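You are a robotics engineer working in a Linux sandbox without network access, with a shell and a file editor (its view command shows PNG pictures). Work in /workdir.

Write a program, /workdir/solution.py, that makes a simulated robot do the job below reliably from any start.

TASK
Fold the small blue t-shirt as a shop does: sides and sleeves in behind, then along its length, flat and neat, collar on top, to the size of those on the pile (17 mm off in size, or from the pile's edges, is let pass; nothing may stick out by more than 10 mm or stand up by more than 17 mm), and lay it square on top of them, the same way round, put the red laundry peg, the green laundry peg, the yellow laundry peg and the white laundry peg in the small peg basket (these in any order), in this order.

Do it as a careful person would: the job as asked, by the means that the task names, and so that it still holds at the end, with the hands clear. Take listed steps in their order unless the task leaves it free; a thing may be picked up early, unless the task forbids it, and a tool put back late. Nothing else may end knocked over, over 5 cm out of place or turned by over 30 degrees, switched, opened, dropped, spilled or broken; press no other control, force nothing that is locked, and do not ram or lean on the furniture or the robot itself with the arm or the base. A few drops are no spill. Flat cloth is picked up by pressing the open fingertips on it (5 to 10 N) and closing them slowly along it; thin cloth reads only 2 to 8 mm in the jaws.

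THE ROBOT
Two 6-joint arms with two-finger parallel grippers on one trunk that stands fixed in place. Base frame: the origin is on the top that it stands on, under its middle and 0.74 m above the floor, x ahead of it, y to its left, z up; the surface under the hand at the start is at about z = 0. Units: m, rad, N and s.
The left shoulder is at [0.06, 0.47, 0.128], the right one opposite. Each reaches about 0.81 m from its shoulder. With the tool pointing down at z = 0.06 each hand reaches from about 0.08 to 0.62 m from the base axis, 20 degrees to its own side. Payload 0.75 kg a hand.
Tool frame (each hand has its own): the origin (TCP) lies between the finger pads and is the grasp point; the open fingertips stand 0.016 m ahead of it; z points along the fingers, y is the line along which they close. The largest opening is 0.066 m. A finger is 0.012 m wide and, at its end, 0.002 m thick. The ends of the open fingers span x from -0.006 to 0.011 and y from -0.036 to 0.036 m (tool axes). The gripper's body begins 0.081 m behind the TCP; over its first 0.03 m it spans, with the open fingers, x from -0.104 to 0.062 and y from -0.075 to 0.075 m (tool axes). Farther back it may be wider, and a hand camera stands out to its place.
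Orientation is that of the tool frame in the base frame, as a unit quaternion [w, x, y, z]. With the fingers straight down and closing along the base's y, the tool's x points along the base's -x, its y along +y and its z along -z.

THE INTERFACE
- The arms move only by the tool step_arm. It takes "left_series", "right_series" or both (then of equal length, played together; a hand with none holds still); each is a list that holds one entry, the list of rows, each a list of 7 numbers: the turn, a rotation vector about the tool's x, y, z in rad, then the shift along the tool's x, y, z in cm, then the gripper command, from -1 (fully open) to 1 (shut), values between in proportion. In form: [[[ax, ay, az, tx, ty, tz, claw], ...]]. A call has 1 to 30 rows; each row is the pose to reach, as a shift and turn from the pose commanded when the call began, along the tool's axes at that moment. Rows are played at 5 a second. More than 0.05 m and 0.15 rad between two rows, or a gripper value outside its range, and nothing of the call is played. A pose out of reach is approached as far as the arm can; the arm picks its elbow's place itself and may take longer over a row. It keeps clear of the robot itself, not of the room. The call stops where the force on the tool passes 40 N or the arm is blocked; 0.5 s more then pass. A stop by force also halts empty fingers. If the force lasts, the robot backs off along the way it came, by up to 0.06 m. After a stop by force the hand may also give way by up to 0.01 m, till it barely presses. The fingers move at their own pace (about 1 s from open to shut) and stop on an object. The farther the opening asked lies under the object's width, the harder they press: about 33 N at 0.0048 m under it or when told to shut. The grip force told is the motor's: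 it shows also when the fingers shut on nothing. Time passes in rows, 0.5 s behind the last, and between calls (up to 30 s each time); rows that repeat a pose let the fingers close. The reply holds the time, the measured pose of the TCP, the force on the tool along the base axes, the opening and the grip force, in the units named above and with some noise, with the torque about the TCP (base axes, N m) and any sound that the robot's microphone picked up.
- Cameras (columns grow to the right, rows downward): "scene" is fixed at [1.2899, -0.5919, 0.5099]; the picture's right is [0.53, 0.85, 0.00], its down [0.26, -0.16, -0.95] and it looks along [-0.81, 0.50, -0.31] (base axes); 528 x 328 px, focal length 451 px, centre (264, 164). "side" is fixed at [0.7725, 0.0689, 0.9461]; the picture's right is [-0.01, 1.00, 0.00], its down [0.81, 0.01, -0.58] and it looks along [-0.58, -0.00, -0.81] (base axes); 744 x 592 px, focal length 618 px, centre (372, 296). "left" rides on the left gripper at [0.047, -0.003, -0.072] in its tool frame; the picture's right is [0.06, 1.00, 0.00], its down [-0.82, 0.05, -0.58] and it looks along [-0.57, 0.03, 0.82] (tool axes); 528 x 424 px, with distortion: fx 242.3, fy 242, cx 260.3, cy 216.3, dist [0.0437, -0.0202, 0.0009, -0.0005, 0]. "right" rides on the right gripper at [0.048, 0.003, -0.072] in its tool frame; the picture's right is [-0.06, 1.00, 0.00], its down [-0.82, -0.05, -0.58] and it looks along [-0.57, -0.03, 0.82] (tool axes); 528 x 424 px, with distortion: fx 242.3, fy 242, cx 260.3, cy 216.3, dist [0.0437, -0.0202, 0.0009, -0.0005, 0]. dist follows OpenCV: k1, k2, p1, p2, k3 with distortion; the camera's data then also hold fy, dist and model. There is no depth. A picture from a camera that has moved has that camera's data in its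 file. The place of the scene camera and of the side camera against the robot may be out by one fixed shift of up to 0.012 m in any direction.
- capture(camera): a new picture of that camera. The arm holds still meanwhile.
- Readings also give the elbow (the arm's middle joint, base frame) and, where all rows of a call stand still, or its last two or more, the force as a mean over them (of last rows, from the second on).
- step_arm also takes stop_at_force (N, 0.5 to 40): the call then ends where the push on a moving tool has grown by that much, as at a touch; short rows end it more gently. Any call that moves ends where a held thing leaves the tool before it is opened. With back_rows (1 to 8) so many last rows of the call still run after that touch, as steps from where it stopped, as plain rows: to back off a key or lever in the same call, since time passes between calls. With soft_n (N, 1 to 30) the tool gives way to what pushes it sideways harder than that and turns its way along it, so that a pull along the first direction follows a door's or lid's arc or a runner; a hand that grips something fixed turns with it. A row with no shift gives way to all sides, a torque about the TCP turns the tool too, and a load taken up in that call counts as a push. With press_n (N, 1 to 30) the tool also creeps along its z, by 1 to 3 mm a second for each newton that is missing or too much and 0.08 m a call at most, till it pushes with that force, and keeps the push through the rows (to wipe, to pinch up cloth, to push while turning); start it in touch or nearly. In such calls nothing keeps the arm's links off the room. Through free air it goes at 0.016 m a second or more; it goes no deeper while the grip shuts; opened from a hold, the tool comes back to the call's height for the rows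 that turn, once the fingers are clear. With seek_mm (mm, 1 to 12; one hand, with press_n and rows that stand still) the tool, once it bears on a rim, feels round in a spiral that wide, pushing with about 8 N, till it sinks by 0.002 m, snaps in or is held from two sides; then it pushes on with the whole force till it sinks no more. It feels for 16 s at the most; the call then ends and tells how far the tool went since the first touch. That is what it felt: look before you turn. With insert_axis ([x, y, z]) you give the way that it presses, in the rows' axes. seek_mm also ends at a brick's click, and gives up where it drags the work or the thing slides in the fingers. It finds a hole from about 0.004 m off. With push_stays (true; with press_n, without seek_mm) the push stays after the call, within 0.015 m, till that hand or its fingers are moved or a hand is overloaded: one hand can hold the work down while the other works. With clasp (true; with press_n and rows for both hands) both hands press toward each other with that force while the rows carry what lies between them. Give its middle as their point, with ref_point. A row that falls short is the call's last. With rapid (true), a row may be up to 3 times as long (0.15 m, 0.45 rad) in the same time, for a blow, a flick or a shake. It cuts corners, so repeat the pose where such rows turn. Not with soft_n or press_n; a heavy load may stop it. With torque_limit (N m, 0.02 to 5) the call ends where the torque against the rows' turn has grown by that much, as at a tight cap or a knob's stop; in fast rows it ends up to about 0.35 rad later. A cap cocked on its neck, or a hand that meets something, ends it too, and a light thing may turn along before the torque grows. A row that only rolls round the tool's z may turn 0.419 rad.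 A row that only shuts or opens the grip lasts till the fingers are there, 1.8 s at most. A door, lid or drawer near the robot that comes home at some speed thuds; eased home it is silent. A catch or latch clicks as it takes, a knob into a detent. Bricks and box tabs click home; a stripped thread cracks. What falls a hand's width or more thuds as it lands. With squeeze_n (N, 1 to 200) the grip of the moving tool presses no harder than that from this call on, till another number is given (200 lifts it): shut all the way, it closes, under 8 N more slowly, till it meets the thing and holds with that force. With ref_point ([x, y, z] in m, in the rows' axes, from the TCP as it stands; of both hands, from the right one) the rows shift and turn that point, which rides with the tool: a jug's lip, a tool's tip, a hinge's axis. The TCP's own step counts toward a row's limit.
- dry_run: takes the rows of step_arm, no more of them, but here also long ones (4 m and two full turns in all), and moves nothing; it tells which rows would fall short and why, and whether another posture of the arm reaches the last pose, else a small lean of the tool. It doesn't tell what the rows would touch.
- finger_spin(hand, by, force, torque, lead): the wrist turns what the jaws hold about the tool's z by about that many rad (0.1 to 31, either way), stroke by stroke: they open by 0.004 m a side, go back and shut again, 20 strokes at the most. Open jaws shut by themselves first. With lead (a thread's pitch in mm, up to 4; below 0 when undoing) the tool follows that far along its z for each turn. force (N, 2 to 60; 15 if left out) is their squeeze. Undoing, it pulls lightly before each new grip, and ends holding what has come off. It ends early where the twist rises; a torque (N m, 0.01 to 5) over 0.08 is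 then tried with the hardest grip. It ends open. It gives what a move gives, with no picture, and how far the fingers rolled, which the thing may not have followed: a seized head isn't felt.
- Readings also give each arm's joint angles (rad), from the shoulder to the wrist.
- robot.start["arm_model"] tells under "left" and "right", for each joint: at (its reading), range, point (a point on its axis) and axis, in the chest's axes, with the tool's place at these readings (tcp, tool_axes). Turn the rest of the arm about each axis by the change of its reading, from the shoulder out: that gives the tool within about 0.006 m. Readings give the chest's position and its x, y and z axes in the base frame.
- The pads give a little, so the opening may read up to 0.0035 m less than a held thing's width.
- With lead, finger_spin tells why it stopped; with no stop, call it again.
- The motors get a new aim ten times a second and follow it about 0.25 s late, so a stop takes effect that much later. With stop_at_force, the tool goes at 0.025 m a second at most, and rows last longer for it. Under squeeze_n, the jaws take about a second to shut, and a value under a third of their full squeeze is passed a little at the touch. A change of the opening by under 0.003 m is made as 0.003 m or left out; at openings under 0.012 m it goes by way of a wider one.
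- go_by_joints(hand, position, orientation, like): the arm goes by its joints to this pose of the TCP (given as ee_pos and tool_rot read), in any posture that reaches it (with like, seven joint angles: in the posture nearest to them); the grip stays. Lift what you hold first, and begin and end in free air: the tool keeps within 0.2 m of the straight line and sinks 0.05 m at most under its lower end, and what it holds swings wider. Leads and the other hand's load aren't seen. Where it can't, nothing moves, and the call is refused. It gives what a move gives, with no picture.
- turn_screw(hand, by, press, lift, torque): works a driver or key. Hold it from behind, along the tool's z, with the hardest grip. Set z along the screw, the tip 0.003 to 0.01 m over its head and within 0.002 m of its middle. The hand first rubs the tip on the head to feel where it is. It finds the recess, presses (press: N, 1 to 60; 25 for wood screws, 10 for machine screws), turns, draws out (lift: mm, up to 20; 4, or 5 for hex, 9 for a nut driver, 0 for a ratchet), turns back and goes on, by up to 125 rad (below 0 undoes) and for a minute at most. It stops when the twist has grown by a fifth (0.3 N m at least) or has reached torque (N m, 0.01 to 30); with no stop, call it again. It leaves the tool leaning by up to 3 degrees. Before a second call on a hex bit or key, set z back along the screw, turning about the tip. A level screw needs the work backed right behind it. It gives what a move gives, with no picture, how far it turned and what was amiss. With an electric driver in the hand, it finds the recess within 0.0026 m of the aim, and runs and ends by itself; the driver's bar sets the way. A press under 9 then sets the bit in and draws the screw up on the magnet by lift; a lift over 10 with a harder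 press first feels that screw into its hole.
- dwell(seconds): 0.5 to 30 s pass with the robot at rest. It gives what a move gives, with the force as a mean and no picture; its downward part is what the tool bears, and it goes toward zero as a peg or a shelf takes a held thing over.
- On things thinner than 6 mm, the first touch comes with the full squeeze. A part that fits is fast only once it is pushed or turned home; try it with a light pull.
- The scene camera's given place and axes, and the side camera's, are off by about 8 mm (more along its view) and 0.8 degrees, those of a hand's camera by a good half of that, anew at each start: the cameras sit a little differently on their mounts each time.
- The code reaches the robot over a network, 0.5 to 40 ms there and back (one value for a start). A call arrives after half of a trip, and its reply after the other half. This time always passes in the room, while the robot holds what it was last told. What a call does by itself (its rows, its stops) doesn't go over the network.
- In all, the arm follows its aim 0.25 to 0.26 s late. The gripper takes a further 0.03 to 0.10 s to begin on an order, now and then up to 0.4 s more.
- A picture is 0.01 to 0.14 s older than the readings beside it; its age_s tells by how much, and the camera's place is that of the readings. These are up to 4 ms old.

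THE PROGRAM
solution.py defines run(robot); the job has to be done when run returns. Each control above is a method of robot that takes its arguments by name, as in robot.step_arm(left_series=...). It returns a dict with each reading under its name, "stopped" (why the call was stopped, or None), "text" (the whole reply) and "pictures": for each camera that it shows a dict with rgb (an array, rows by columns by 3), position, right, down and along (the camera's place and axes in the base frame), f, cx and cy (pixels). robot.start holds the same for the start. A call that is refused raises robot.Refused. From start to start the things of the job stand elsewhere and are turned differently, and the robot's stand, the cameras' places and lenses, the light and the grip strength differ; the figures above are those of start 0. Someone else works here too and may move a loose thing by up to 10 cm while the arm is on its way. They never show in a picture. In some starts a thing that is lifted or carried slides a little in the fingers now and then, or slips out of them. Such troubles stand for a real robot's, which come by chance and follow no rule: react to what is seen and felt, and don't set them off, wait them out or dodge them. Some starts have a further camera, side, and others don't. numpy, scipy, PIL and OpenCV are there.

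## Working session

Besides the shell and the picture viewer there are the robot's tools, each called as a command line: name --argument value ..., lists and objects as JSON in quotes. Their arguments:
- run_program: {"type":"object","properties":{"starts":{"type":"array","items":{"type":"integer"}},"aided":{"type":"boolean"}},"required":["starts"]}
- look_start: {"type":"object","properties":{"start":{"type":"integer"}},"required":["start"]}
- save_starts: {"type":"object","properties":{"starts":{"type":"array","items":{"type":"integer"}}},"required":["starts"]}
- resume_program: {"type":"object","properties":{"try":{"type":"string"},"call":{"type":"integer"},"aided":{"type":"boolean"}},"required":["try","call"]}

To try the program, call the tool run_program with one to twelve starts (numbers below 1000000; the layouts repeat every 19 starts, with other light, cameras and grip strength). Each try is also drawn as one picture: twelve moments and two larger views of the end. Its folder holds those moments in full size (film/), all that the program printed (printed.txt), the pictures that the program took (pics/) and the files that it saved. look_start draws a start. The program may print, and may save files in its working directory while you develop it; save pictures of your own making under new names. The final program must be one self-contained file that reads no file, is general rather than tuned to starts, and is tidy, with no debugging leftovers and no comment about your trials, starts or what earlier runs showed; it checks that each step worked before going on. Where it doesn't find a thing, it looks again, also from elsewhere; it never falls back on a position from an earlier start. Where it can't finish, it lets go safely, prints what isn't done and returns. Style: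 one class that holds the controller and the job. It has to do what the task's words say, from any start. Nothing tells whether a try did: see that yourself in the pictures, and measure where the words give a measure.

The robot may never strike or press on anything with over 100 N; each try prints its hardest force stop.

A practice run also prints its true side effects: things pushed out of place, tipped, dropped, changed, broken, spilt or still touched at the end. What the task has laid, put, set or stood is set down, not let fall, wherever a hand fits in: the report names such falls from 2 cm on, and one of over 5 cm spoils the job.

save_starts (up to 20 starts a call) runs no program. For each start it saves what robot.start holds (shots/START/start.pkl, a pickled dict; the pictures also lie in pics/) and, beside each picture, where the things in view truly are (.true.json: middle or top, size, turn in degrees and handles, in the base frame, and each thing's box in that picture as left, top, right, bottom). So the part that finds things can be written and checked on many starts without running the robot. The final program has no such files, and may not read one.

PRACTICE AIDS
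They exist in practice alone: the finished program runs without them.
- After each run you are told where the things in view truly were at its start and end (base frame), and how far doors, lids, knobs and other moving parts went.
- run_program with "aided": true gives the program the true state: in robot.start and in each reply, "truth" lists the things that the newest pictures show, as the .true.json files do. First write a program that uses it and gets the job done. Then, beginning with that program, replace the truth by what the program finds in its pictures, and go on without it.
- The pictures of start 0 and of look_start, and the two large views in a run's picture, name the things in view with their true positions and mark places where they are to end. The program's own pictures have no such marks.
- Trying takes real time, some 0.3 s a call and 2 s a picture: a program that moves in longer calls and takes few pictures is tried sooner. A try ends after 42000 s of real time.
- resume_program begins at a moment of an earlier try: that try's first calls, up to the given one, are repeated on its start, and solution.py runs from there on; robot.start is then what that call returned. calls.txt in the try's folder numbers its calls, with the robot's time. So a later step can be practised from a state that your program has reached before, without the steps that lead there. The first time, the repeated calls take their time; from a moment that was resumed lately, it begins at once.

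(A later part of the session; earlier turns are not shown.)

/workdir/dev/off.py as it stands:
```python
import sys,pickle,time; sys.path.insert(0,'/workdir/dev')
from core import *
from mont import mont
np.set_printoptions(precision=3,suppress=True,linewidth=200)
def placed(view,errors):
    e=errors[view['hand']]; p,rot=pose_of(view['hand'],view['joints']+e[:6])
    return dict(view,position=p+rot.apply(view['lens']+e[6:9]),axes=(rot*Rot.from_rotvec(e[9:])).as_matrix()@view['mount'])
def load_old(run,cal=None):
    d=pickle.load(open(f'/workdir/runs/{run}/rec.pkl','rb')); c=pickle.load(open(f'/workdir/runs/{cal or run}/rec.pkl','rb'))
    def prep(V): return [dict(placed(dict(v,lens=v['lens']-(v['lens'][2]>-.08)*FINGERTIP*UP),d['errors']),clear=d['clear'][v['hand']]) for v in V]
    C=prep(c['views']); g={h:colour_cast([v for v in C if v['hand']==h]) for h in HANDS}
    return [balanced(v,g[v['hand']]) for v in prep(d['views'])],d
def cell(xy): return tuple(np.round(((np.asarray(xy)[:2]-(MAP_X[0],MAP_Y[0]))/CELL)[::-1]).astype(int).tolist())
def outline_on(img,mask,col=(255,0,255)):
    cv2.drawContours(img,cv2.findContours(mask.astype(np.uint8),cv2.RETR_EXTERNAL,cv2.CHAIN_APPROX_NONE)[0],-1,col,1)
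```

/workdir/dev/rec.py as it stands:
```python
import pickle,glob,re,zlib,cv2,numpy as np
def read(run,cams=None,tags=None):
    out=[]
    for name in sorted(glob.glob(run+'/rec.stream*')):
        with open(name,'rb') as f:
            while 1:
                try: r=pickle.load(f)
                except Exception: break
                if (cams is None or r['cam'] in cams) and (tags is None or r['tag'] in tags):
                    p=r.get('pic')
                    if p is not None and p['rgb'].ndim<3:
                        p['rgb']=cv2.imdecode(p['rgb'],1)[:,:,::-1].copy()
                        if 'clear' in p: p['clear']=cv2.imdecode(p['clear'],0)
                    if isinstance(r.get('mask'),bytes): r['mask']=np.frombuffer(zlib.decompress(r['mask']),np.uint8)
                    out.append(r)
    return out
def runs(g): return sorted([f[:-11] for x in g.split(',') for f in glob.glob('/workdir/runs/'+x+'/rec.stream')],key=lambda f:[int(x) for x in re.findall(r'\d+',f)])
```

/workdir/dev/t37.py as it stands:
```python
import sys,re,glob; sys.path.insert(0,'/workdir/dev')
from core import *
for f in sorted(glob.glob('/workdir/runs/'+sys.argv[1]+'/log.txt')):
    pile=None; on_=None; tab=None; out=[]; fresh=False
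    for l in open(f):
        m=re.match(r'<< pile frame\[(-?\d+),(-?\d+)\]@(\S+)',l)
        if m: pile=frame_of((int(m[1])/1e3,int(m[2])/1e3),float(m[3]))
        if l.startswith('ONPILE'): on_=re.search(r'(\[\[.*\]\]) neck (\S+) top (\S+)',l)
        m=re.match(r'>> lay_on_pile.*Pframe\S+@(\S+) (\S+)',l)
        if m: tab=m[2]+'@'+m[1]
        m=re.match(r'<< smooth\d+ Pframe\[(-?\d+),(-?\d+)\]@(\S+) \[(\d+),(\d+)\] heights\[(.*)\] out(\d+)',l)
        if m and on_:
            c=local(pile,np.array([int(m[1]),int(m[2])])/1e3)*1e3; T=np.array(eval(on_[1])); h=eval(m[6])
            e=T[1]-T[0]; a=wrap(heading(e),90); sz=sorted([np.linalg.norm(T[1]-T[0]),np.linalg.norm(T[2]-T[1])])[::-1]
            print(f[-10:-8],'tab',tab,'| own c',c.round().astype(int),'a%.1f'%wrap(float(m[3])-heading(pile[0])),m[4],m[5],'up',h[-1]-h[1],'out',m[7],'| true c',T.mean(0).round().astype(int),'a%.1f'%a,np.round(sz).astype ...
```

run_program --starts '[150,151,152,153,154,155,156,157,158,159,160,161]' --aided true

```text
start 150: the program ran to its end; ended at 1587 s after 1080 calls; force stops 0; side effects: none; picture: runs/038_start150/film.png
truly, at the start (base frame, m): small blue t-shirt middle [0.274, 0.116, 0.033], its own corners (two of the hem, then the upper outer ends) [[0.281, 0.05, 0.002], [0.295, 0.08, 0.001], [0.244, 0.184, 0.001], [0.314, 0.042, 0.001]], the middle of its top edge [0.247, 0.066, 0.03], 21% lying open; red laundry peg middle [0.403, -0.404, 0.008], turned -75.0 degrees; small peg basket top [0.182, -0.211, 0.006], turned -104.0 degrees; green laundry peg middle [0.405, -0.317, 0.008], turned -138.0 degrees; yellow laundry peg middle [0.437, -0.183, 0.008], turned -147.0 degrees; white laundry peg middle [0.232, -0.041, 0.008],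 turned -24.0 degrees; small peg basket middle [0.182, -0.211, 0.027], turned 76.0 degrees
truly, at the end (base frame, m): small blue t-shirt middle [0.343, 0.593, 0.054], its own corners (two of the hem, then the upper outer ends) [[0.279, 0.535, 0.05], [0.264, 0.596, 0.052], [0.305, 0.523, 0.062], [0.344, 0.605, 0.046]], the middle of its top edge [0.231, 0.552, 0.043], 28% lying open; red laundry peg middle [0.143, -0.212, 0.014], turned 91.0 degrees; small peg basket top [0.184, -0.211, 0.006], turned -107.0 degrees; green laundry peg middle [0.164, -0.211, 0.014], turned -93.0 degrees; yellow laundry peg middle [0.191, -0.21, 0.014], turned -90.0 degrees; white laundry peg middle [0.217, -0.214, 0.014], turned 89.0 degrees; small peg basket middle [0.184, -0.211, 0.027], turned 73.0 degrees; folded yellow t-shirt middle [0.331, 0.589, 0.031], turned 107.0 degrees; folded cream t-shirt middle [0.328, 0.581, 0.01], turned 103.0 degrees
p ends tips !pinch:the fingers are empty tips side side tip ends side !lay_out:the fingers are empty tip ends side side tip ends tips !pinch:the fingers are empty tips !spread_shirt:the shirt does not c | tip ends side hem fold !pinch:the move ended early (stopp tip ends side hem fold fold turn fold smoo fetc lay_ smoo retu stow t=1587.4 real=7136

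start 151: the program ran to its end; ended at 962 s after 752 calls; force stops 0; side effects: none; picture: runs/038_start151/film.png
truly, at the start (base frame, m): small blue t-shirt middle [0.306, 0.066, 0.033], its own corners (two of the hem, then the upper outer ends) [[0.323, 0.002, 0.002], [0.332, 0.034, 0.001], [0.265, 0.129, 0.001], [0.356, 0.0, 0.001]], the middle of its top edge [0.287, 0.013, 0.03], 21% lying open; red laundry peg middle [0.353, -0.501, 0.008], turned 73.0 degrees; small peg basket top [0.147, -0.229, 0.006], turned -125.0 degrees; green laundry peg middle [0.381, -0.283, 0.008], turned 172.0 degrees; yellow laundry peg middle [0.461, -0.333, 0.008], turned -110.0 degrees; white laundry peg middle [0.381, -0.109, 0.008], turned -6.0 degrees; folded yellow t-shirt middle [0.264, 0.312, 0.031], turned 79.0 degrees; folded cream t-shirt middle [0.254, 0.314, 0.01], turned 76.0 degrees; small peg basket middle [0.147, -0.229, 0.027], turned 55.0 degrees
truly, at the end (base frame, m): small blue t-shirt middle [0.289, 0.294, 0.054], its own corners (two of the hem, then the upper outer ends) [[0.198, 0.286, 0.052], [0.223, 0.35, 0.054], [0.227, 0.255, 0.064], [0.306, 0.259, 0.05]], the middle of its top edge [0.175, 0.301, 0.043], 27% lying open; red laundry peg middle [0.101, -0.233, 0.014], turned 91.0 degrees; small peg basket top [0.146, -0.228, 0.006], turned -107.0 degrees; green laundry peg middle [0.127, -0.235, 0.014], turned -93.0 degrees; yellow laundry peg middle [0.149, -0.233, 0.014], turned -92.0 degrees; white laundry peg middle [0.177, -0.237, 0.014], turned 90.0 degrees; folded yellow t-shirt middle [0.277, 0.301, 0.031], turned 81.0 degrees; folded cream t-shirt middle [0.272, 0.309, 0.01], turned 80.0 degrees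; small peg basket middle [0.146, -0.228, 0.027], turned 73.0 degrees
!move_basket:the basket is not whe make | tip ends hem fold fold turn fold smoo fetc lay_ smoo retu stow t=961.7 real=3908

start 152: the program ran to its end; ended at 841 s after 668 calls; force stops 0; side effects: none; picture: runs/038_start152/film.png
truly, at the start (base frame, m): small blue t-shirt middle [0.311, 0.153, 0.033], its own corners (two of the hem, then the upper outer ends) [[0.331, 0.09, 0.002], [0.338, 0.123, 0.001], [0.267, 0.213, 0.001], [0.365, 0.09, 0.001]], the middle of its top edge [0.294, 0.099, 0.03], 21% lying open; red laundry peg middle [0.371, -0.389, 0.008], turned 164.0 degrees; small peg basket top [0.159, -0.218, 0.006], turned -94.0 degrees; green laundry peg middle [0.336, -0.3, 0.008], turned -18.0 degrees; yellow laundry peg middle [0.319, -0.204, 0.008], turned -151.0 degrees; white laundry peg middle [0.436, -0.054, 0.008], turned 111.0 degrees; folded yellow t-shirt middle [0.314, 0.522, 0.031], turned 93.0 degrees; folded cream t-shirt middle [0.303, 0.516, 0.01], turned 91.0 degrees; small peg basket middle [0.159, -0.218, 0.027], turned 86.0 degrees
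truly, at the end (base frame, m): small blue t-shirt middle [0.329, 0.529, 0.053], its own corners (two of the hem, then the upper outer ends) [[0.252, 0.498, 0.049], [0.251, 0.572, 0.05], [0.297, 0.474, 0.05], [0.267, 0.574, 0.057]], the middle of its top edge [0.209, 0.511, 0.043], 29% lying open; red laundry peg middle [0.111, -0.211, 0.014], turned -91.0 degrees; small peg basket top [0.154, -0.209, 0.006], turned -107.0 degrees; green laundry peg middle [0.138, -0.212, 0.014], turned 91.0 degrees; yellow laundry peg middle [0.159, -0.213, 0.014], turned 91.0 degrees; white laundry peg middle [0.186, -0.211, 0.014], turned 91.0 degrees; folded yellow t-shirt middle [0.317, 0.527, 0.031], turned 95.0 degrees; folded cream t-shirt middle [0.317, 0.522, 0.01], turned 94.0 degrees; small peg basket middle [0.154, -0.209, 0.027], turned 73.0 degrees
make | tip ends side fold fold turn fold smoo fetc lay_ smoo retu stow t=840.8 real=3256

start 153: the program ran to its end; ended at 2111 s after 1591 calls; force stops 0; side effects: none; picture: runs/038_start153/film.png
truly, at the start (base frame, m): small blue t-shirt middle [0.305, 0.146, 0.033], its own corners (two of the hem, then the upper outer ends) [[0.278, 0.086, 0.002], [0.305, 0.105, 0.001], [0.313, 0.22, 0.001], [0.302, 0.063, 0.001]], the middle of its top edge [0.257, 0.117, 0.03], 20% lying open; red laundry peg middle [0.445, -0.387, 0.008], turned -99.0 degrees; small peg basket top [0.25, -0.341, 0.006], turned -93.0 degrees; green laundry peg middle [0.278, -0.211, 0.008], turned -173.0 degrees; yellow laundry peg middle [0.457, -0.208, 0.008], turned 3.0 degrees; white laundry peg middle [0.322, -0.077, 0.008], turned -86.0 degrees; small peg basket middle [0.25, -0.341, 0.027], turned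 87.0 degrees
truly, at the end (base frame, m): small blue t-shirt middle [0.332, 0.427, 0.054], its own corners (two of the hem, then the upper outer ends) [[0.26, 0.395, 0.05], [0.246, 0.46, 0.05], [0.33, 0.369, 0.05], [0.255, 0.459, 0.058]], the middle of its top edge [0.215, 0.437, 0.043], 28% lying open; red laundry peg middle [0.201, -0.341, 0.014], turned 92.0 degrees; small peg basket top [0.246, -0.34, 0.006], turned -107.0 degrees; green laundry peg middle [0.227, -0.341, 0.014], turned -90.0 degrees; yellow laundry peg middle [0.25, -0.34, 0.014], turned 90.0 degrees; white laundry peg middle [0.278, -0.342, 0.014], turned -90.0 degrees; folded yellow t-shirt middle [0.321, 0.431, 0.031], turned 94.0 degrees; small peg basket middle [0.246, -0.34, 0.027], turned 73.0 degrees; folded cream t-shirt middle [0.309, 0.427, 0.01], turned 94.0 degrees
ay_ smoo !something stands up, it is not sq | clea retu tip tip ends !pinch:the fingers are empty ends tips tip ends hem hem tip ends side tip ends tips !pinch:the fingers are empty tips tip ends side side !pinch:the fingers are empty !spread_shirt:the shirt does not c | side hem fold fold turn fold smoo fetc lay_ smoo retu stow t=2111.4 real=8441

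start 154: the program ran to its end; ended at 965 s after 749 calls; force stops 0; side effects: none; picture: runs/038_start154/film.png
truly, at the start (base frame, m): small blue t-shirt middle [0.247, 0.202, 0.033], its own corners (two of the hem, then the upper outer ends) [[0.261, 0.137, 0.002], [0.271, 0.169, 0.001], [0.209, 0.266, 0.001], [0.294, 0.133, 0.001]], the middle of its top edge [0.225, 0.15, 0.03], 21% lying open; red laundry peg middle [0.336, -0.279, 0.008], turned -86.0 degrees; small peg basket top [0.127, -0.208, 0.006], turned -119.0 degrees; green laundry peg middle [0.438, -0.296, 0.008], turned 90.0 degrees; yellow laundry peg middle [0.416, -0.207, 0.008], turned 164.0 degrees; white laundry peg middle [0.352, -0.095, 0.008], turned 177.0 degrees; folded yellow t-shirt middle [0.307, 0.543, 0.031], turned 60.0 degrees; folded cream t-shirt middle [0.298, 0.54, 0.01], turned 57.0 degrees; small peg basket middle [0.127, -0.208, 0.027], turned 61.0 degrees
truly, at the end (base frame, m): small blue t-shirt middle [0.336, 0.545, 0.055], its own corners (two of the hem, then the upper outer ends) [[0.242, 0.556, 0.047], [0.315, 0.602, 0.048], [0.259, 0.553, 0.062], [0.347, 0.537, 0.051]], the middle of its top edge [0.225, 0.586, 0.043], 28% lying open; red laundry peg middle [0.09, -0.214, 0.014], turned -88.0 degrees; small peg basket top [0.128, -0.211, 0.006], turned -106.0 degrees; green laundry peg middle [0.11, -0.214, 0.014], turned 93.0 degrees; yellow laundry peg middle [0.135, -0.213, 0.014], turned -90.0 degrees; white laundry peg middle [0.162, -0.215, 0.014], turned 90.0 degrees; folded yellow t-shirt middle [0.327, 0.552, 0.031], turned 60.0 degrees; folded cream t-shirt middle [0.325, 0.555, 0.01], turned 59.0 degrees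; small peg basket middle [0.128, -0.211, 0.027], turned 74.0 degrees
make | tip ends tips hem fold fold turn fold smoo fetc lay_ smoo retu stow t=964.8 real=4066

start 155: the program ran to its end; ended at 933 s after 746 calls; force stops 0; side effects: none; picture: runs/038_start155/film.png
truly, at the start (base frame, m): small blue t-shirt middle [0.346, 0.126, 0.033], its own corners (two of the hem, then the upper outer ends) [[0.372, 0.065, 0.002], [0.376, 0.098, 0.001], [0.297, 0.182, 0.001], [0.405, 0.067, 0.001]], the middle of its top edge [0.335, 0.071, 0.03], 21% lying open; red laundry peg middle [0.318, -0.419, 0.008], turned 63.0 degrees; small peg basket top [0.205, -0.214, 0.006], turned -111.0 degrees; green laundry peg middle [0.4, -0.315, 0.008], turned 82.0 degrees; yellow laundry peg middle [0.394, -0.218, 0.008], turned 173.0 degrees; white laundry peg middle [0.403, -0.15, 0.008], turned -53.0 degrees; folded yellow t-shirt middle [0.359, 0.476, 0.031], turned 100.0 degrees; folded cream t-shirt middle [0.348, 0.464, 0.01], turned 97.0 degrees; small peg basket middle [0.205, -0.214, 0.027], turned 69.0 degrees
truly, at the end (base frame, m): small blue t-shirt middle [0.374, 0.467, 0.054], its own corners (two of the hem, then the upper outer ends) [[0.288, 0.428, 0.051], [0.283, 0.502, 0.049], [0.337, 0.398, 0.063], [0.4, 0.453, 0.055]], the middle of its top edge [0.26, 0.442, 0.043], 28% lying open; red laundry peg middle [0.159, -0.213, 0.014], turned 90.0 degrees; small peg basket top [0.201, -0.213, 0.006], turned -107.0 degrees; green laundry peg middle [0.183, -0.214, 0.014], turned 92.0 degrees; yellow laundry peg middle [0.207, -0.213, 0.014], turned -91.0 degrees; white laundry peg middle [0.234, -0.219, 0.014], turned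 90.0 degrees; folded yellow t-shirt middle [0.355, 0.475, 0.031], turned 98.0 degrees; folded cream t-shirt middle [0.341, 0.466, 0.01], turned 98.0 degrees; small peg basket middle [0.201, -0.213, 0.027], turned 73.0 degrees
make | tip ends hem fold fold turn fold smoo fetc lay_ smoo retu stow t=932.8 real=3913

start 156: the program ran to its end; ended at 941 s after 715 calls; force stops 0; side effects: none; picture: runs/038_start156/film.png
truly, at the start (base frame, m): small blue t-shirt middle [0.237, 0.077, 0.033], its own corners (two of the hem, then the upper outer ends) [[0.242, 0.011, 0.002], [0.257, 0.041, 0.001], [0.209, 0.146, 0.001], [0.274, 0.003, 0.001]], the middle of its top edge [0.208, 0.028, 0.03], 21% lying open; red laundry peg middle [0.413, -0.316, 0.008], turned -35.0 degrees; small peg basket top [0.163, -0.274, 0.006], turned -90.0 degrees; green laundry peg middle [0.445, -0.25, 0.008], turned -179.0 degrees; yellow laundry peg middle [0.312, -0.277, 0.008], turned 157.0 degrees; white laundry peg middle [0.407, -0.107, 0.008], turned 53.0 degrees; folded yellow t-shirt middle [0.365, 0.508, 0.031], turned 101.0 degrees; folded cream t-shirt middle [0.354, 0.496, 0.01], turned 98.0 degrees; small peg basket middle [0.163, -0.274, 0.027], turned 90.0 degrees
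truly, at the end (base frame, m): small blue t-shirt middle [0.382, 0.509, 0.053], its own corners (two of the hem, then the upper outer ends) [[0.313, 0.453, 0.052], [0.298, 0.54, 0.048], [0.333, 0.456, 0.064], [0.393, 0.428, 0.055]], the middle of its top edge [0.265, 0.496, 0.043], 28% lying open; red laundry peg middle [0.12, -0.292, 0.014], turned 91.0 degrees; small peg basket top [0.162, -0.288, 0.006], turned -76.0 degrees; green laundry peg middle [0.142, -0.291, 0.014], turned 91.0 degrees; yellow laundry peg middle [0.165, -0.29, 0.014], turned -91.0 degrees; white laundry peg middle [0.193, -0.294, 0.014], turned 90.0 degrees; folded yellow t-shirt middle [0.369, 0.512, 0.031], turned 99.0 degrees; small peg basket middle [0.162, -0.288, 0.027], turned 104.0 degrees; folded cream t-shirt middle [0.355, 0.503, 0.01], turned 98.0 degrees
make | tip ends hem fold side fold fold turn fold smoo fetc !lay_on_pile:the fingers do not ho lay_ smoo retu stow t=941.4 real=4084

start 157: the program ran to its end; ended at 881 s after 693 calls; force stops 0; side effects: none; picture: runs/038_start157/film.png
truly, at the start (base frame, m): small blue t-shirt middle [0.328, 0.038, 0.033], its own corners (two of the hem, then the upper outer ends) [[0.343, -0.027, 0.002], [0.353, 0.005, 0.001], [0.29, 0.102, 0.001], [0.376, -0.031, 0.001]], the middle of its top edge [0.307, -0.015, 0.03], 21% lying open; red laundry peg middle [0.331, -0.476, 0.008], turned -37.0 degrees; small peg basket top [0.107, -0.212, 0.006], turned -65.0 degrees; green laundry peg middle [0.42, -0.399, 0.008], turned 154.0 degrees; yellow laundry peg middle [0.277, -0.331, 0.008], turned -86.0 degrees; white laundry peg middle [0.415, -0.293, 0.008], turned 114.0 degrees; folded yellow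 t-shirt middle [0.303, 0.367, 0.031], turned 90.0 degrees; folded cream t-shirt middle [0.293, 0.364, 0.01], turned 87.0 degrees; small peg basket middle [0.107, -0.212, 0.027], turned 115.0 degrees
truly, at the end (base frame, m): small blue t-shirt middle [0.329, 0.373, 0.054], its own corners (two of the hem, then the upper outer ends) [[0.249, 0.315, 0.05], [0.256, 0.394, 0.049], [0.251, 0.343, 0.059], [0.337, 0.349, 0.047]], the middle of its top edge [0.21, 0.362, 0.043], 29% lying open; red laundry peg middle [0.068, -0.212, 0.014], turned 91.0 degrees; small peg basket top [0.106, -0.211, 0.006], turned -70.0 degrees; green laundry peg middle [0.092, -0.214, 0.014], turned -90.0 degrees; yellow laundry peg middle [0.113, -0.216, 0.014], turned -91.0 degrees; white laundry peg middle [0.14, -0.217, 0.014], turned 90.0 degrees; folded yellow t-shirt middle [0.318, 0.373, 0.031], turned 91.0 degrees; folded cream t-shirt middle [0.314, 0.371, 0.01], turned 90.0 degrees; small peg basket middle [0.106, -0.211, 0.027], turned 110.0 degrees
make | tip ends tips hem fold fold turn fold smoo fetc lay_ smoo retu stow t=881.0 real=3805

start 158: the program ran to its end; ended at 896 s after 712 calls; force stops 0; side effects: none; picture: runs/038_start158/film.png
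truly, at the start (base frame, m): small blue t-shirt middle [0.294, 0.206, 0.033], its own corners (two of the hem, then the upper outer ends) [[0.309, 0.141, 0.002], [0.319, 0.173, 0.001], [0.256, 0.27, 0.001], [0.342, 0.137, 0.001]], the middle of its top edge [0.273, 0.153, 0.031], 21% lying open; red laundry peg middle [0.392, -0.358, 0.008], turned 178.0 degrees; small peg basket top [0.207, -0.194, 0.006], turned -74.0 degrees; green laundry peg middle [0.436, -0.269, 0.008], turned -174.0 degrees; yellow laundry peg middle [0.433, -0.178, 0.008], turned -12.0 degrees; white laundry peg middle [0.424, 0.032, 0.008], turned -179.0 degrees; small peg basket middle [0.207, -0.194, 0.027], turned 106.0 degrees
truly, at the end (base frame, m): small blue t-shirt middle [0.329, 0.558, 0.053], its own corners (two of the hem, then the upper outer ends) [[0.245, 0.562, 0.05], [0.276, 0.625, 0.049], [0.256, 0.542, 0.057], [0.312, 0.626, 0.05]], the middle of its top edge [0.21, 0.58, 0.043], 29% lying open; red laundry peg middle [0.163, -0.196, 0.014], turned -90.0 degrees; small peg basket top [0.205, -0.194, 0.006], turned -70.0 degrees; green laundry peg middle [0.187, -0.196, 0.014], turned 93.0 degrees; yellow laundry peg middle [0.21, -0.195, 0.014], turned -91.0 degrees; white laundry peg middle [0.237, -0.197, 0.014], turned 90.0 degrees; small peg basket middle [0.205, -0.194, 0.027], turned 110.0 degrees; folded yellow t-shirt middle [0.321, 0.566, 0.031], turned 70.0 degrees; folded cream t-shirt middle [0.315, 0.566, 0.01], turned 71.0 degrees
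make | tip ends hem fold fold turn !pinch:the move ended early (stopp turn fold smoo fetc lay_ smoo retu stow t=896.2 real=3593

start 159: the program ran to its end; ended at 855 s after 646 calls; force stops 0; side effects: none; picture: runs/038_start159/film.png
truly, at the start (base frame, m): small blue t-shirt middle [0.302, 0.192, 0.033], its own corners (two of the hem, then the upper outer ends) [[0.31, 0.127, 0.002], [0.323, 0.157, 0.001], [0.27, 0.26, 0.001], [0.342, 0.12, 0.001]], the middle of its top edge [0.275, 0.142, 0.031], 20% lying open; red laundry peg middle [0.283, -0.188, 0.008], turned -127.0 degrees; small peg basket top [0.135, -0.188, 0.006], turned -95.0 degrees; green laundry peg middle [0.424, -0.253, 0.008], turned 171.0 degrees; yellow laundry peg middle [0.457, -0.17, 0.008], turned 161.0 degrees; white laundry peg middle [0.418, 0.057, 0.008], turned -70.0 degrees; small peg basket middle [0.135, -0.188, 0.027], turned 85.0 degrees; folded yellow t-shirt middle [0.337, 0.403, 0.031], turned 89.0 degrees; folded cream t-shirt middle [0.327, 0.401, 0.01], turned 86.0 degrees
truly, at the end (base frame, m): small blue t-shirt middle [0.351, 0.402, 0.053], its own corners (two of the hem, then the upper outer ends) [[0.263, 0.379, 0.052], [0.274, 0.428, 0.049], [0.294, 0.344, 0.057], [0.326, 0.469, 0.051]], the middle of its top edge [0.236, 0.378, 0.043], 27% lying open; red laundry peg middle [0.096, -0.187, 0.014], turned -90.0 degrees; small peg basket top [0.135, -0.186, 0.006], turned -106.0 degrees; green laundry peg middle [0.12, -0.186, 0.014], turned -91.0 degrees; yellow laundry peg middle [0.143, -0.187, 0.014], turned -92.0 degrees; white laundry peg middle [0.17, -0.189, 0.014], turned 90.0 degrees; folded yellow t-shirt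 middle [0.34, 0.403, 0.031], turned 90.0 degrees; folded cream t-shirt middle [0.332, 0.403, 0.01], turned 89.0 degrees; small peg basket middle [0.135, -0.186, 0.027], turned 74.0 degrees
make | tip ends hem fold fold turn fold smoo fetc lay_ smoo retu stow t=855.0 real=3564

start 160: the program ran to its end; ended at 933 s after 711 calls; force stops 0; side effects: none; picture: runs/038_start160/film.png
truly, at the start (base frame, m): small blue t-shirt middle [0.199, 0.111, 0.033], its own corners (two of the hem, then the upper outer ends) [[0.196, 0.044, 0.002], [0.214, 0.072, 0.001], [0.181, 0.183, 0.001], [0.226, 0.032, 0.001]], the middle of its top edge [0.164, 0.066, 0.03], 21% lying open; red laundry peg middle [0.253, -0.361, 0.008], turned 163.0 degrees; small peg basket top [0.082, -0.247, 0.006], turned -100.0 degrees; green laundry peg middle [0.292, -0.22, 0.008], turned 157.0 degrees; yellow laundry peg middle [0.419, -0.056, 0.008], turned -94.0 degrees; white laundry peg middle [0.298, -0.025, 0.008], turned -98.0 degrees; folded yellow t-shirt middle [0.299, 0.395, 0.031], turned 87.0 degrees; folded cream t-shirt middle [0.289, 0.395, 0.01], turned 84.0 degrees; small peg basket middle [0.082, -0.247, 0.027], turned 80.0 degrees
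truly, at the end (base frame, m): small blue t-shirt middle [0.319, 0.397, 0.054], its own corners (two of the hem, then the upper outer ends) [[0.231, 0.383, 0.051], [0.25, 0.431, 0.047], [0.251, 0.361, 0.063], [0.345, 0.366, 0.056]], the middle of its top edge [0.198, 0.392, 0.043], 27% lying open; red laundry peg middle [0.04, -0.245, 0.014], turned -91.0 degrees; small peg basket top [0.081, -0.246, 0.006], turned -107.0 degrees; green laundry peg middle [0.064, -0.248, 0.014], turned -91.0 degrees; yellow laundry peg middle [0.089, -0.246, 0.014], turned -91.0 degrees; white laundry peg middle [0.115, -0.246, 0.014], turned 90.0 degrees; folded yellow t-shirt middle [0.307, 0.398, 0.031], turned 88.0 degrees; folded cream t-shirt middle [0.299, 0.399, 0.01], turned 87.0 degrees; small peg basket middle [0.081, -0.246, 0.027], turned 73.0 degrees
make | tip ends hem fold fold turn fold smoo fetc lay_ smoo retu stow t=932.9 real=4367

start 161: the program ran to its end; ended at 1687 s after 1307 calls; force stops 0; side effects: none; picture: runs/038_start161/film.png
truly, at the start (base frame, m): small blue t-shirt middle [0.337, 0.1, 0.033], its own corners (two of the hem, then the upper outer ends) [[0.356, 0.036, 0.002], [0.364, 0.068, 0.001], [0.295, 0.161, 0.001], [0.389, 0.034, 0.001]], the middle of its top edge [0.319, 0.046, 0.031], 21% lying open; red laundry peg middle [0.473, -0.392, 0.008], turned 24.0 degrees; small peg basket top [0.215, -0.223, 0.006], turned -52.0 degrees; green laundry peg middle [0.413, -0.3, 0.008], turned 178.0 degrees; yellow laundry peg middle [0.394, -0.145, 0.008], turned -72.0 degrees; white laundry peg middle [0.47, -0.069, 0.008], turned 77.0 degrees; folded yellow t-shirt middle [0.331, 0.583, 0.031], turned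 102.0 degrees; folded cream t-shirt middle [0.321, 0.571, 0.01], turned 100.0 degrees; small peg basket middle [0.215, -0.223, 0.027], turned 128.0 degrees
truly, at the end (base frame, m): small blue t-shirt middle [0.334, 0.595, 0.054], its own corners (two of the hem, then the upper outer ends) [[0.261, 0.54, 0.05], [0.243, 0.617, 0.054], [0.323, 0.589, 0.047], [0.285, 0.656, 0.059]], the middle of its top edge [0.216, 0.581, 0.041], 28% lying open; red laundry peg middle [0.173, -0.235, 0.014], turned 90.0 degrees; small peg basket top [0.217, -0.233, 0.006], turned -33.0 degrees; green laundry peg middle [0.198, -0.235, 0.014], turned -91.0 degrees; yellow laundry peg middle [0.221, -0.237, 0.014], turned 91.0 degrees; white laundry peg middle [0.247, -0.233, 0.014], turned -89.0 degrees; small peg basket middle [0.217, -0.233, 0.027], turned 147.0 degrees; folded yellow t-shirt middle [0.332, 0.59, 0.031], turned 98.0 degrees; folded cream t-shirt middle [0.322, 0.58, 0.01], turned 98.0 degrees
make | tip ends hem fold fold turn fold smoo fetc lay_ smoo !something sticks out | clea retu tip tip tip tip ends tip ends side side tip ends hem fold side fold fold turn fold smoo fetc lay_ smoo retu stow t=1687.4 real=6997
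```

```bash
cd /workdir && cp -r dev/parts dev/parts_038 && python3 dev/t37.py 'runs/038*' ; python3 dev/t40.py 'runs/038*'; python3 dev/fs.py 'runs/038*' 330
```

```text
Traceback (most recent call last):
  File "/workdir/dev/fs.py", line 22, in <module>
    mont(ims,int(sys.argv[4]) if len(sys.argv)>4 else 4,'/workdir/dev/a.png')
    ~~~~^^^^^^^^^^^^^^^^^^^^^^^^^^^^^^^^^^^^^^^^^^^^^^^^^^^^^^^^^^^^^^^^^^^^^
  File "/workdir/dev/mont.py", line 4, in mont
    H=max(i.shape[0] for i in ims);W=max(i.shape[1] for i in ims)
ValueError: max() iterable argument is empty
```

```bash
cd /workdir && ls runs | tail -15; ls runs/038_start150; cat dev/fs.py; cat dev/t37.py; cat dev/t40.py
```

```text
037_start147
037_start148
037_start149
038_start150
038_start151
038_start152
038_start153
038_start154
038_start155
038_start156
038_start157
038_start158
038_start159
038_start160
038_start161
calls.txt
film
film.png
log.txt
pics
printed.txt
rec.stream
solution.py
state.pkl
# fs.py runs [which] : top views of the stacks (last, or all 'smoothed') with the pile's outline
import sys,re; sys.path.insert(0,'/workdir/dev')
from off import *
import rec as REC
from hm import heights
ims=[]; size=int(sys.argv[2]); which=sys.argv[3] if len(sys.argv)>3 else 'last'
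for run in REC.runs(sys.argv[1]):
    cur=None; G={}
    for r in REC.read(run,('mark','view')):
        if r['cam']=='mark': cur=r['tag']
        elif cur and cur!='end': G.setdefault(cur,[]).append(r)
    tags=[t for t in G if t.startswith('stack')][-1:] if which=='last' else [t for t in G if run[-3:]+':'+t in which.split(',')]
    for t in tags:
        V=[r['pic'] for r in G[t]]; st=t.startswith('stack'); base=.042*st
        m=silhouette(V,base+.015,is_blue,np.ones((len(MAP_X),len(MAP_Y)),bool)); y=G[t][0]['truth'].get('folded yellow t-shirt')
        f,sz=rectangle_of(points_of(m),y['yaw']-90 if st else 0); k=size/.30
        s_,t_=np.meshgrid((np.arange(size)-size/2)/k,(np.arange(size)-size/2)/k,indexing='ij'); P=np.dstack([on(f,s_,t_),np.full(s_.shape,base+.018)]).astype(np.float32)
        im=np.median([cv2.remap(v['rgb'],project(v,P),None,cv2.INTER_CUBIC) for v in V[:1]],0).astype(np.uint8)[:,:,::-1].copy()
        mm_=value_at(m.astype(np.float32),P[...,:2])>.5; cv2.drawContours(im,cv2.findContours(mm_.astype(np.uint8),cv2.RETR_EXTERNAL,cv2.CHAIN_APPROX_NONE)[0],-1,(255,255,255),1)
        c=(PILE_SIZE*k/2).astype(int); cv2.rectangle(im,(size//2-c[1],size//2-c[0]),(size//2+c[1],size//2+c[0]),(0,0,255),1)
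        cv2.putText(im,f"{run[-3:]} {t} {np.round(sz*1000).astype(int)}",(2,12),0,.45,(0,255,255),1); ims.append(im)
mont(ims,int(sys.argv[4]) if len(sys.argv)>4 else 4,'/workdir/dev/a.png')
import sys,re,glob; sys.path.insert(0,'/workdir/dev')
from core import *
for f in sorted(glob.glob('/workdir/runs/'+sys.argv[1]+'/log.txt')):
    pile=None; on_=None; tab=None; out=[]; fresh=False
    for l in open(f):
        m=re.match(r'<< pile frame\[(-?\d+),(-?\d+)\]@(\S+)',l)
        if m: pile=frame_of((int(m[1])/1e3,int(m[2])/1e3),float(m[3]))
        if l.startswith('ONPILE'): on_=re.search(r'(\[\[.*\]\]) neck (\S+) top (\S+)',l)
        m=re.match(r'>> lay_on_pile.*Pframe\S+@(\S+) (\S+)',l)
        if m: tab=m[2]+'@'+m[1]
        m=re.match(r'<< smooth\d+ Pframe\[(-?\d+),(-?\d+)\]@(\S+) \[(\d+),(\d+)\] heights\[(.*)\] out(\d+)',l)
        if m and on_:
            c=local(pile,np.array([int(m[1]),int(m[2])])/1e3)*1e3; T=np.array(eval(on_[1])); h=eval(m[6])
            e=T[1]-T[0]; a=wrap(heading(e),90); sz=sorted([np.linalg.norm(T[1]-T[0]),np.linalg.norm(T[2]-T[1])])[::-1]
            print(f[-10:-8],'tab',tab,'| own c',c.round().astype(int),'a%.1f'%wrap(float(m[3])-heading(pile[0])),m[4],m[5],'up',h[-1]-h[1],'out',m[7],'| true c',T.mean(0).round().astype(int),'a%.1f'%a,np.round(sz).astype(int),'top',on_[3]); on_=None
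# t40.py runs : widths along the strip / packet through the stages
import sys,re,pickle; sys.path.insert(0,'/workdir/dev')
from off import *
import rec as REC
SH=(len(MAP_X),len(MAP_Y))
def widths(P,f,S):
    out=[]
    for s in S:
        try: out.append([local(f,edge_toward(P,on(f,s,0),k*f[1]))[1] for k in(1,-1)])
        except Hitch: out.append([np.nan]*2)
    return np.array(out)
I=lambda v:' '.join('%3.0f'%(1000*x) for x in v)
for run in REC.runs(sys.argv[1]):
    front=pickle.load(open(run+'/state.pkl','rb'))['front']; L=open(run+'/log.txt').read().split('\n')
    R=REC.read(run,('mark','view','mask')); M={r['tag']:np.unpackbits(r['mask'])[:SH[0]*SH[1]].reshape(SH)>0 for r in R if r['cam']=='mask'}
    G={}; cur=None
    for r in R:
        if r['cam']=='mark': cur=r['tag']
        elif r['cam']=='view' and cur and cur!='end': G.setdefault(cur,[]).append(r['pic'])
    st=None; lines=[]
    for l in L:
        if l.startswith('>> fold_second'): st='half'; lines=[]
        if l.startswith('>> turn_strip'): st='strip'
        if l.startswith('>> spread'): st=None
        m=re.match(r'(see\d+) ',l)
        if m and st=='half':
            f=half_folded(M[m[1]],front,1.4)
            if f is not None: w=widths(points_of(M[m[1]]),f,[.04,.12,.2,.28,.36]); lines.append(f'half {heading(f[0]):4.0f} crease {I(w[:,1])}')
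            st=None
        elif m and st=='strip':
            P=points_of(M[m[1]]); lastP=P
        m=re.match(r'<< see_strip\d+ \(frame\[(-?\d+),(-?\d+)\]@(\S+)',l)
        if m:
            f=frame_of((int(m[1])/1e3,int(m[2])/1e3),float(m[3])); w=widths(lastP,f,[.03,.1,.2,.3,.37]); s=f'strip {I(w[:,0]-w[:,1])}'
            if lines and lines[-1].startswith('strip') and len(lines)>2: lines[-1]=s
            else: lines.append(s)
        m=re.match(r'(CORNERS|ONPILE) (\w+)',l)
        if m: tag=m[2]; neck=re.search(r'neck (\S+)',l)
        m=re.match(r'<< smooth\d+ Pframe\[(-?\d+),(-?\d+)\]@(\S+)',l)
        if m:
            f=frame_of((int(m[1])/1e3,int(m[2])/1e3),float(m[3])); z=.057 if tag[0]=='s' else .015
            w=widths(points_of(silhouette(G[tag],z,is_blue,near(f[2],.22))),f,[.095,.05,0,-.04,-.08]); lines.append(f'{tag[:4]} {I(w[:,0]-w[:,1])}'+(' '+neck[1] if neck else ''))
            if tag[0]=='s': print(run[-3:],' | '.join(lines))
```

```bash
cd /workdir && python3 dev/t37.py '038*' ; python3 dev/t40.py '038*'; python3 dev/fs.py '038*' 330
```

```text
50 tab None | own c [1 2] a-0.6 234 184 up 9 out 5 | true c [7 4] a-1.1 [214 153] top 0.074
51 tab None | own c [ 3 -2] a-1.1 225 193 up 9 out 4 | true c [10 -4] a-0.4 [207 160] top 0.074
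52 tab None | own c [3 2] a-0.2 237 202 up 7 out 10 | true c [10 -3] a-0.4 [222 160] top 0.076
53 tab None | own c [ 9 10] a4.7 235 185 up 18 out 7 | true c [2 1] a0.0 [207 163] top 0.071
53 tab None | own c [ 1 -3] a0.0 239 187 up 7 out 3 | true c [  4 -10] a-0.4 [234 161] top 0.076
54 tab None | own c [ 0 -1] a0.3 232 193 up 8 out 5 | true c [9 1] a1.7 [201 164] top 0.073
55 tab None | own c [ 7 -5] a-1.1 231 198 up 11 out 9 | true c [13 -8] a-2.5 [213 162] top 0.075
56 tab None | own c [ 3 -2] a-0.5 230 195 up 9 out 6 | true c [10 -3] a-1.0 [204 178] top 0.076
57 tab None | own c [2 2] a-1.6 234 200 up 8 out 9 | true c [8 7] a-0.3 [205 167] top 0.073
58 tab None | own c [ 2 -3] a0.3 236 195 up 9 out 8 | true c [ 5 -3] a3.4 [212 168] top 0.074
59 tab None | own c [ 1 -4] a-1.5 229 195 up 9 out 10 | true c [ 7 -8] a2.4 [205 167] top 0.071
60 tab None | own c [2 1] a-3.1 233 189 up 11 out 7 | true c [8 3] a-1.7 [206 168] top 0.076
61 tab None | own c [-1 -5] a0.3 231 200 up 11 out 12 | true c [ 5 -9] a3.2 [213 162] top 0.076
61 tab None | own c [-5  3] a-3.5 231 191 up 7 out 6 | true c [-2 10] a-5.1 [202 171] top 0.074
150 half   89 crease -96 -96 -96 -96 -101 | pack 171 171 173 174 162 | stac 161 165 174 182 179 [-106,-6]
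151 half   88 crease -99 -97 -98 -100 -106 | pack 170 174 180 185 168 | stac 167 173 183 191 180 [-100,-17]
152 half  -91 crease -100 -94 -92 -92 -92 | pack 174 177 179 182 168 | stac 168 174 186 198 188 [-108,-8]
153 half   88 crease -98 -100 -100 -102 -108 | pack 173 170 170 168 165 | stac 167 167 175 182 181 [-109,-14]
153 half  -86 crease -95 -91 -96 -99 -109 | pack 170 172 176 179 170 | stac 170 171 180 184 177 [-106,13]
154 half   89 crease -96 -95 -96 -98 -101 | pack 175 176 180 178 175 | stac 168 174 185 191 191 [-104,-21]
155 half   90 crease -98 -95 -95 -95 -96 | pack 173 176 180 186 158 | stac 168 174 185 195 176 [-98,-18]
156 half   91 crease -98 -94 -92 -89 -90 | pack 183 182 180 180 173 | stac 179 174 185 191 191 [-106,-1]
157 half   88 crease -94 -95 -92 -100 -106 | pack 176 181 181 181 177 | stac 171 174 185 195 194 [-107,-10]
158 half   90 crease -108 -105 -104 -103 -104 | pack 177 177 180 183 170 | stac 171 174 183 192 186 [-107,-25]
159 half   88 crease -95 -96 -98 -98 -100 | pack 175 173 175 179 170 | stac 170 171 180 188 183 [-102,-26]
160 half   88 crease -95 -97 -100 -101 -104 | pack 173 172 176 181 167 | stac 168 170 177 186 186 [-106,-8]
161 half   88 crease -93 -92 -96 -97 -96 | pack 172 175 176 179 159 | stac 165 168 182 192 177 [-107,-35]
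161 half  -90 crease -85 -82 -81 -82 -85 | pack 175 176 178 176 167 | stac 162 171 183 188 177 [-115,9]
```

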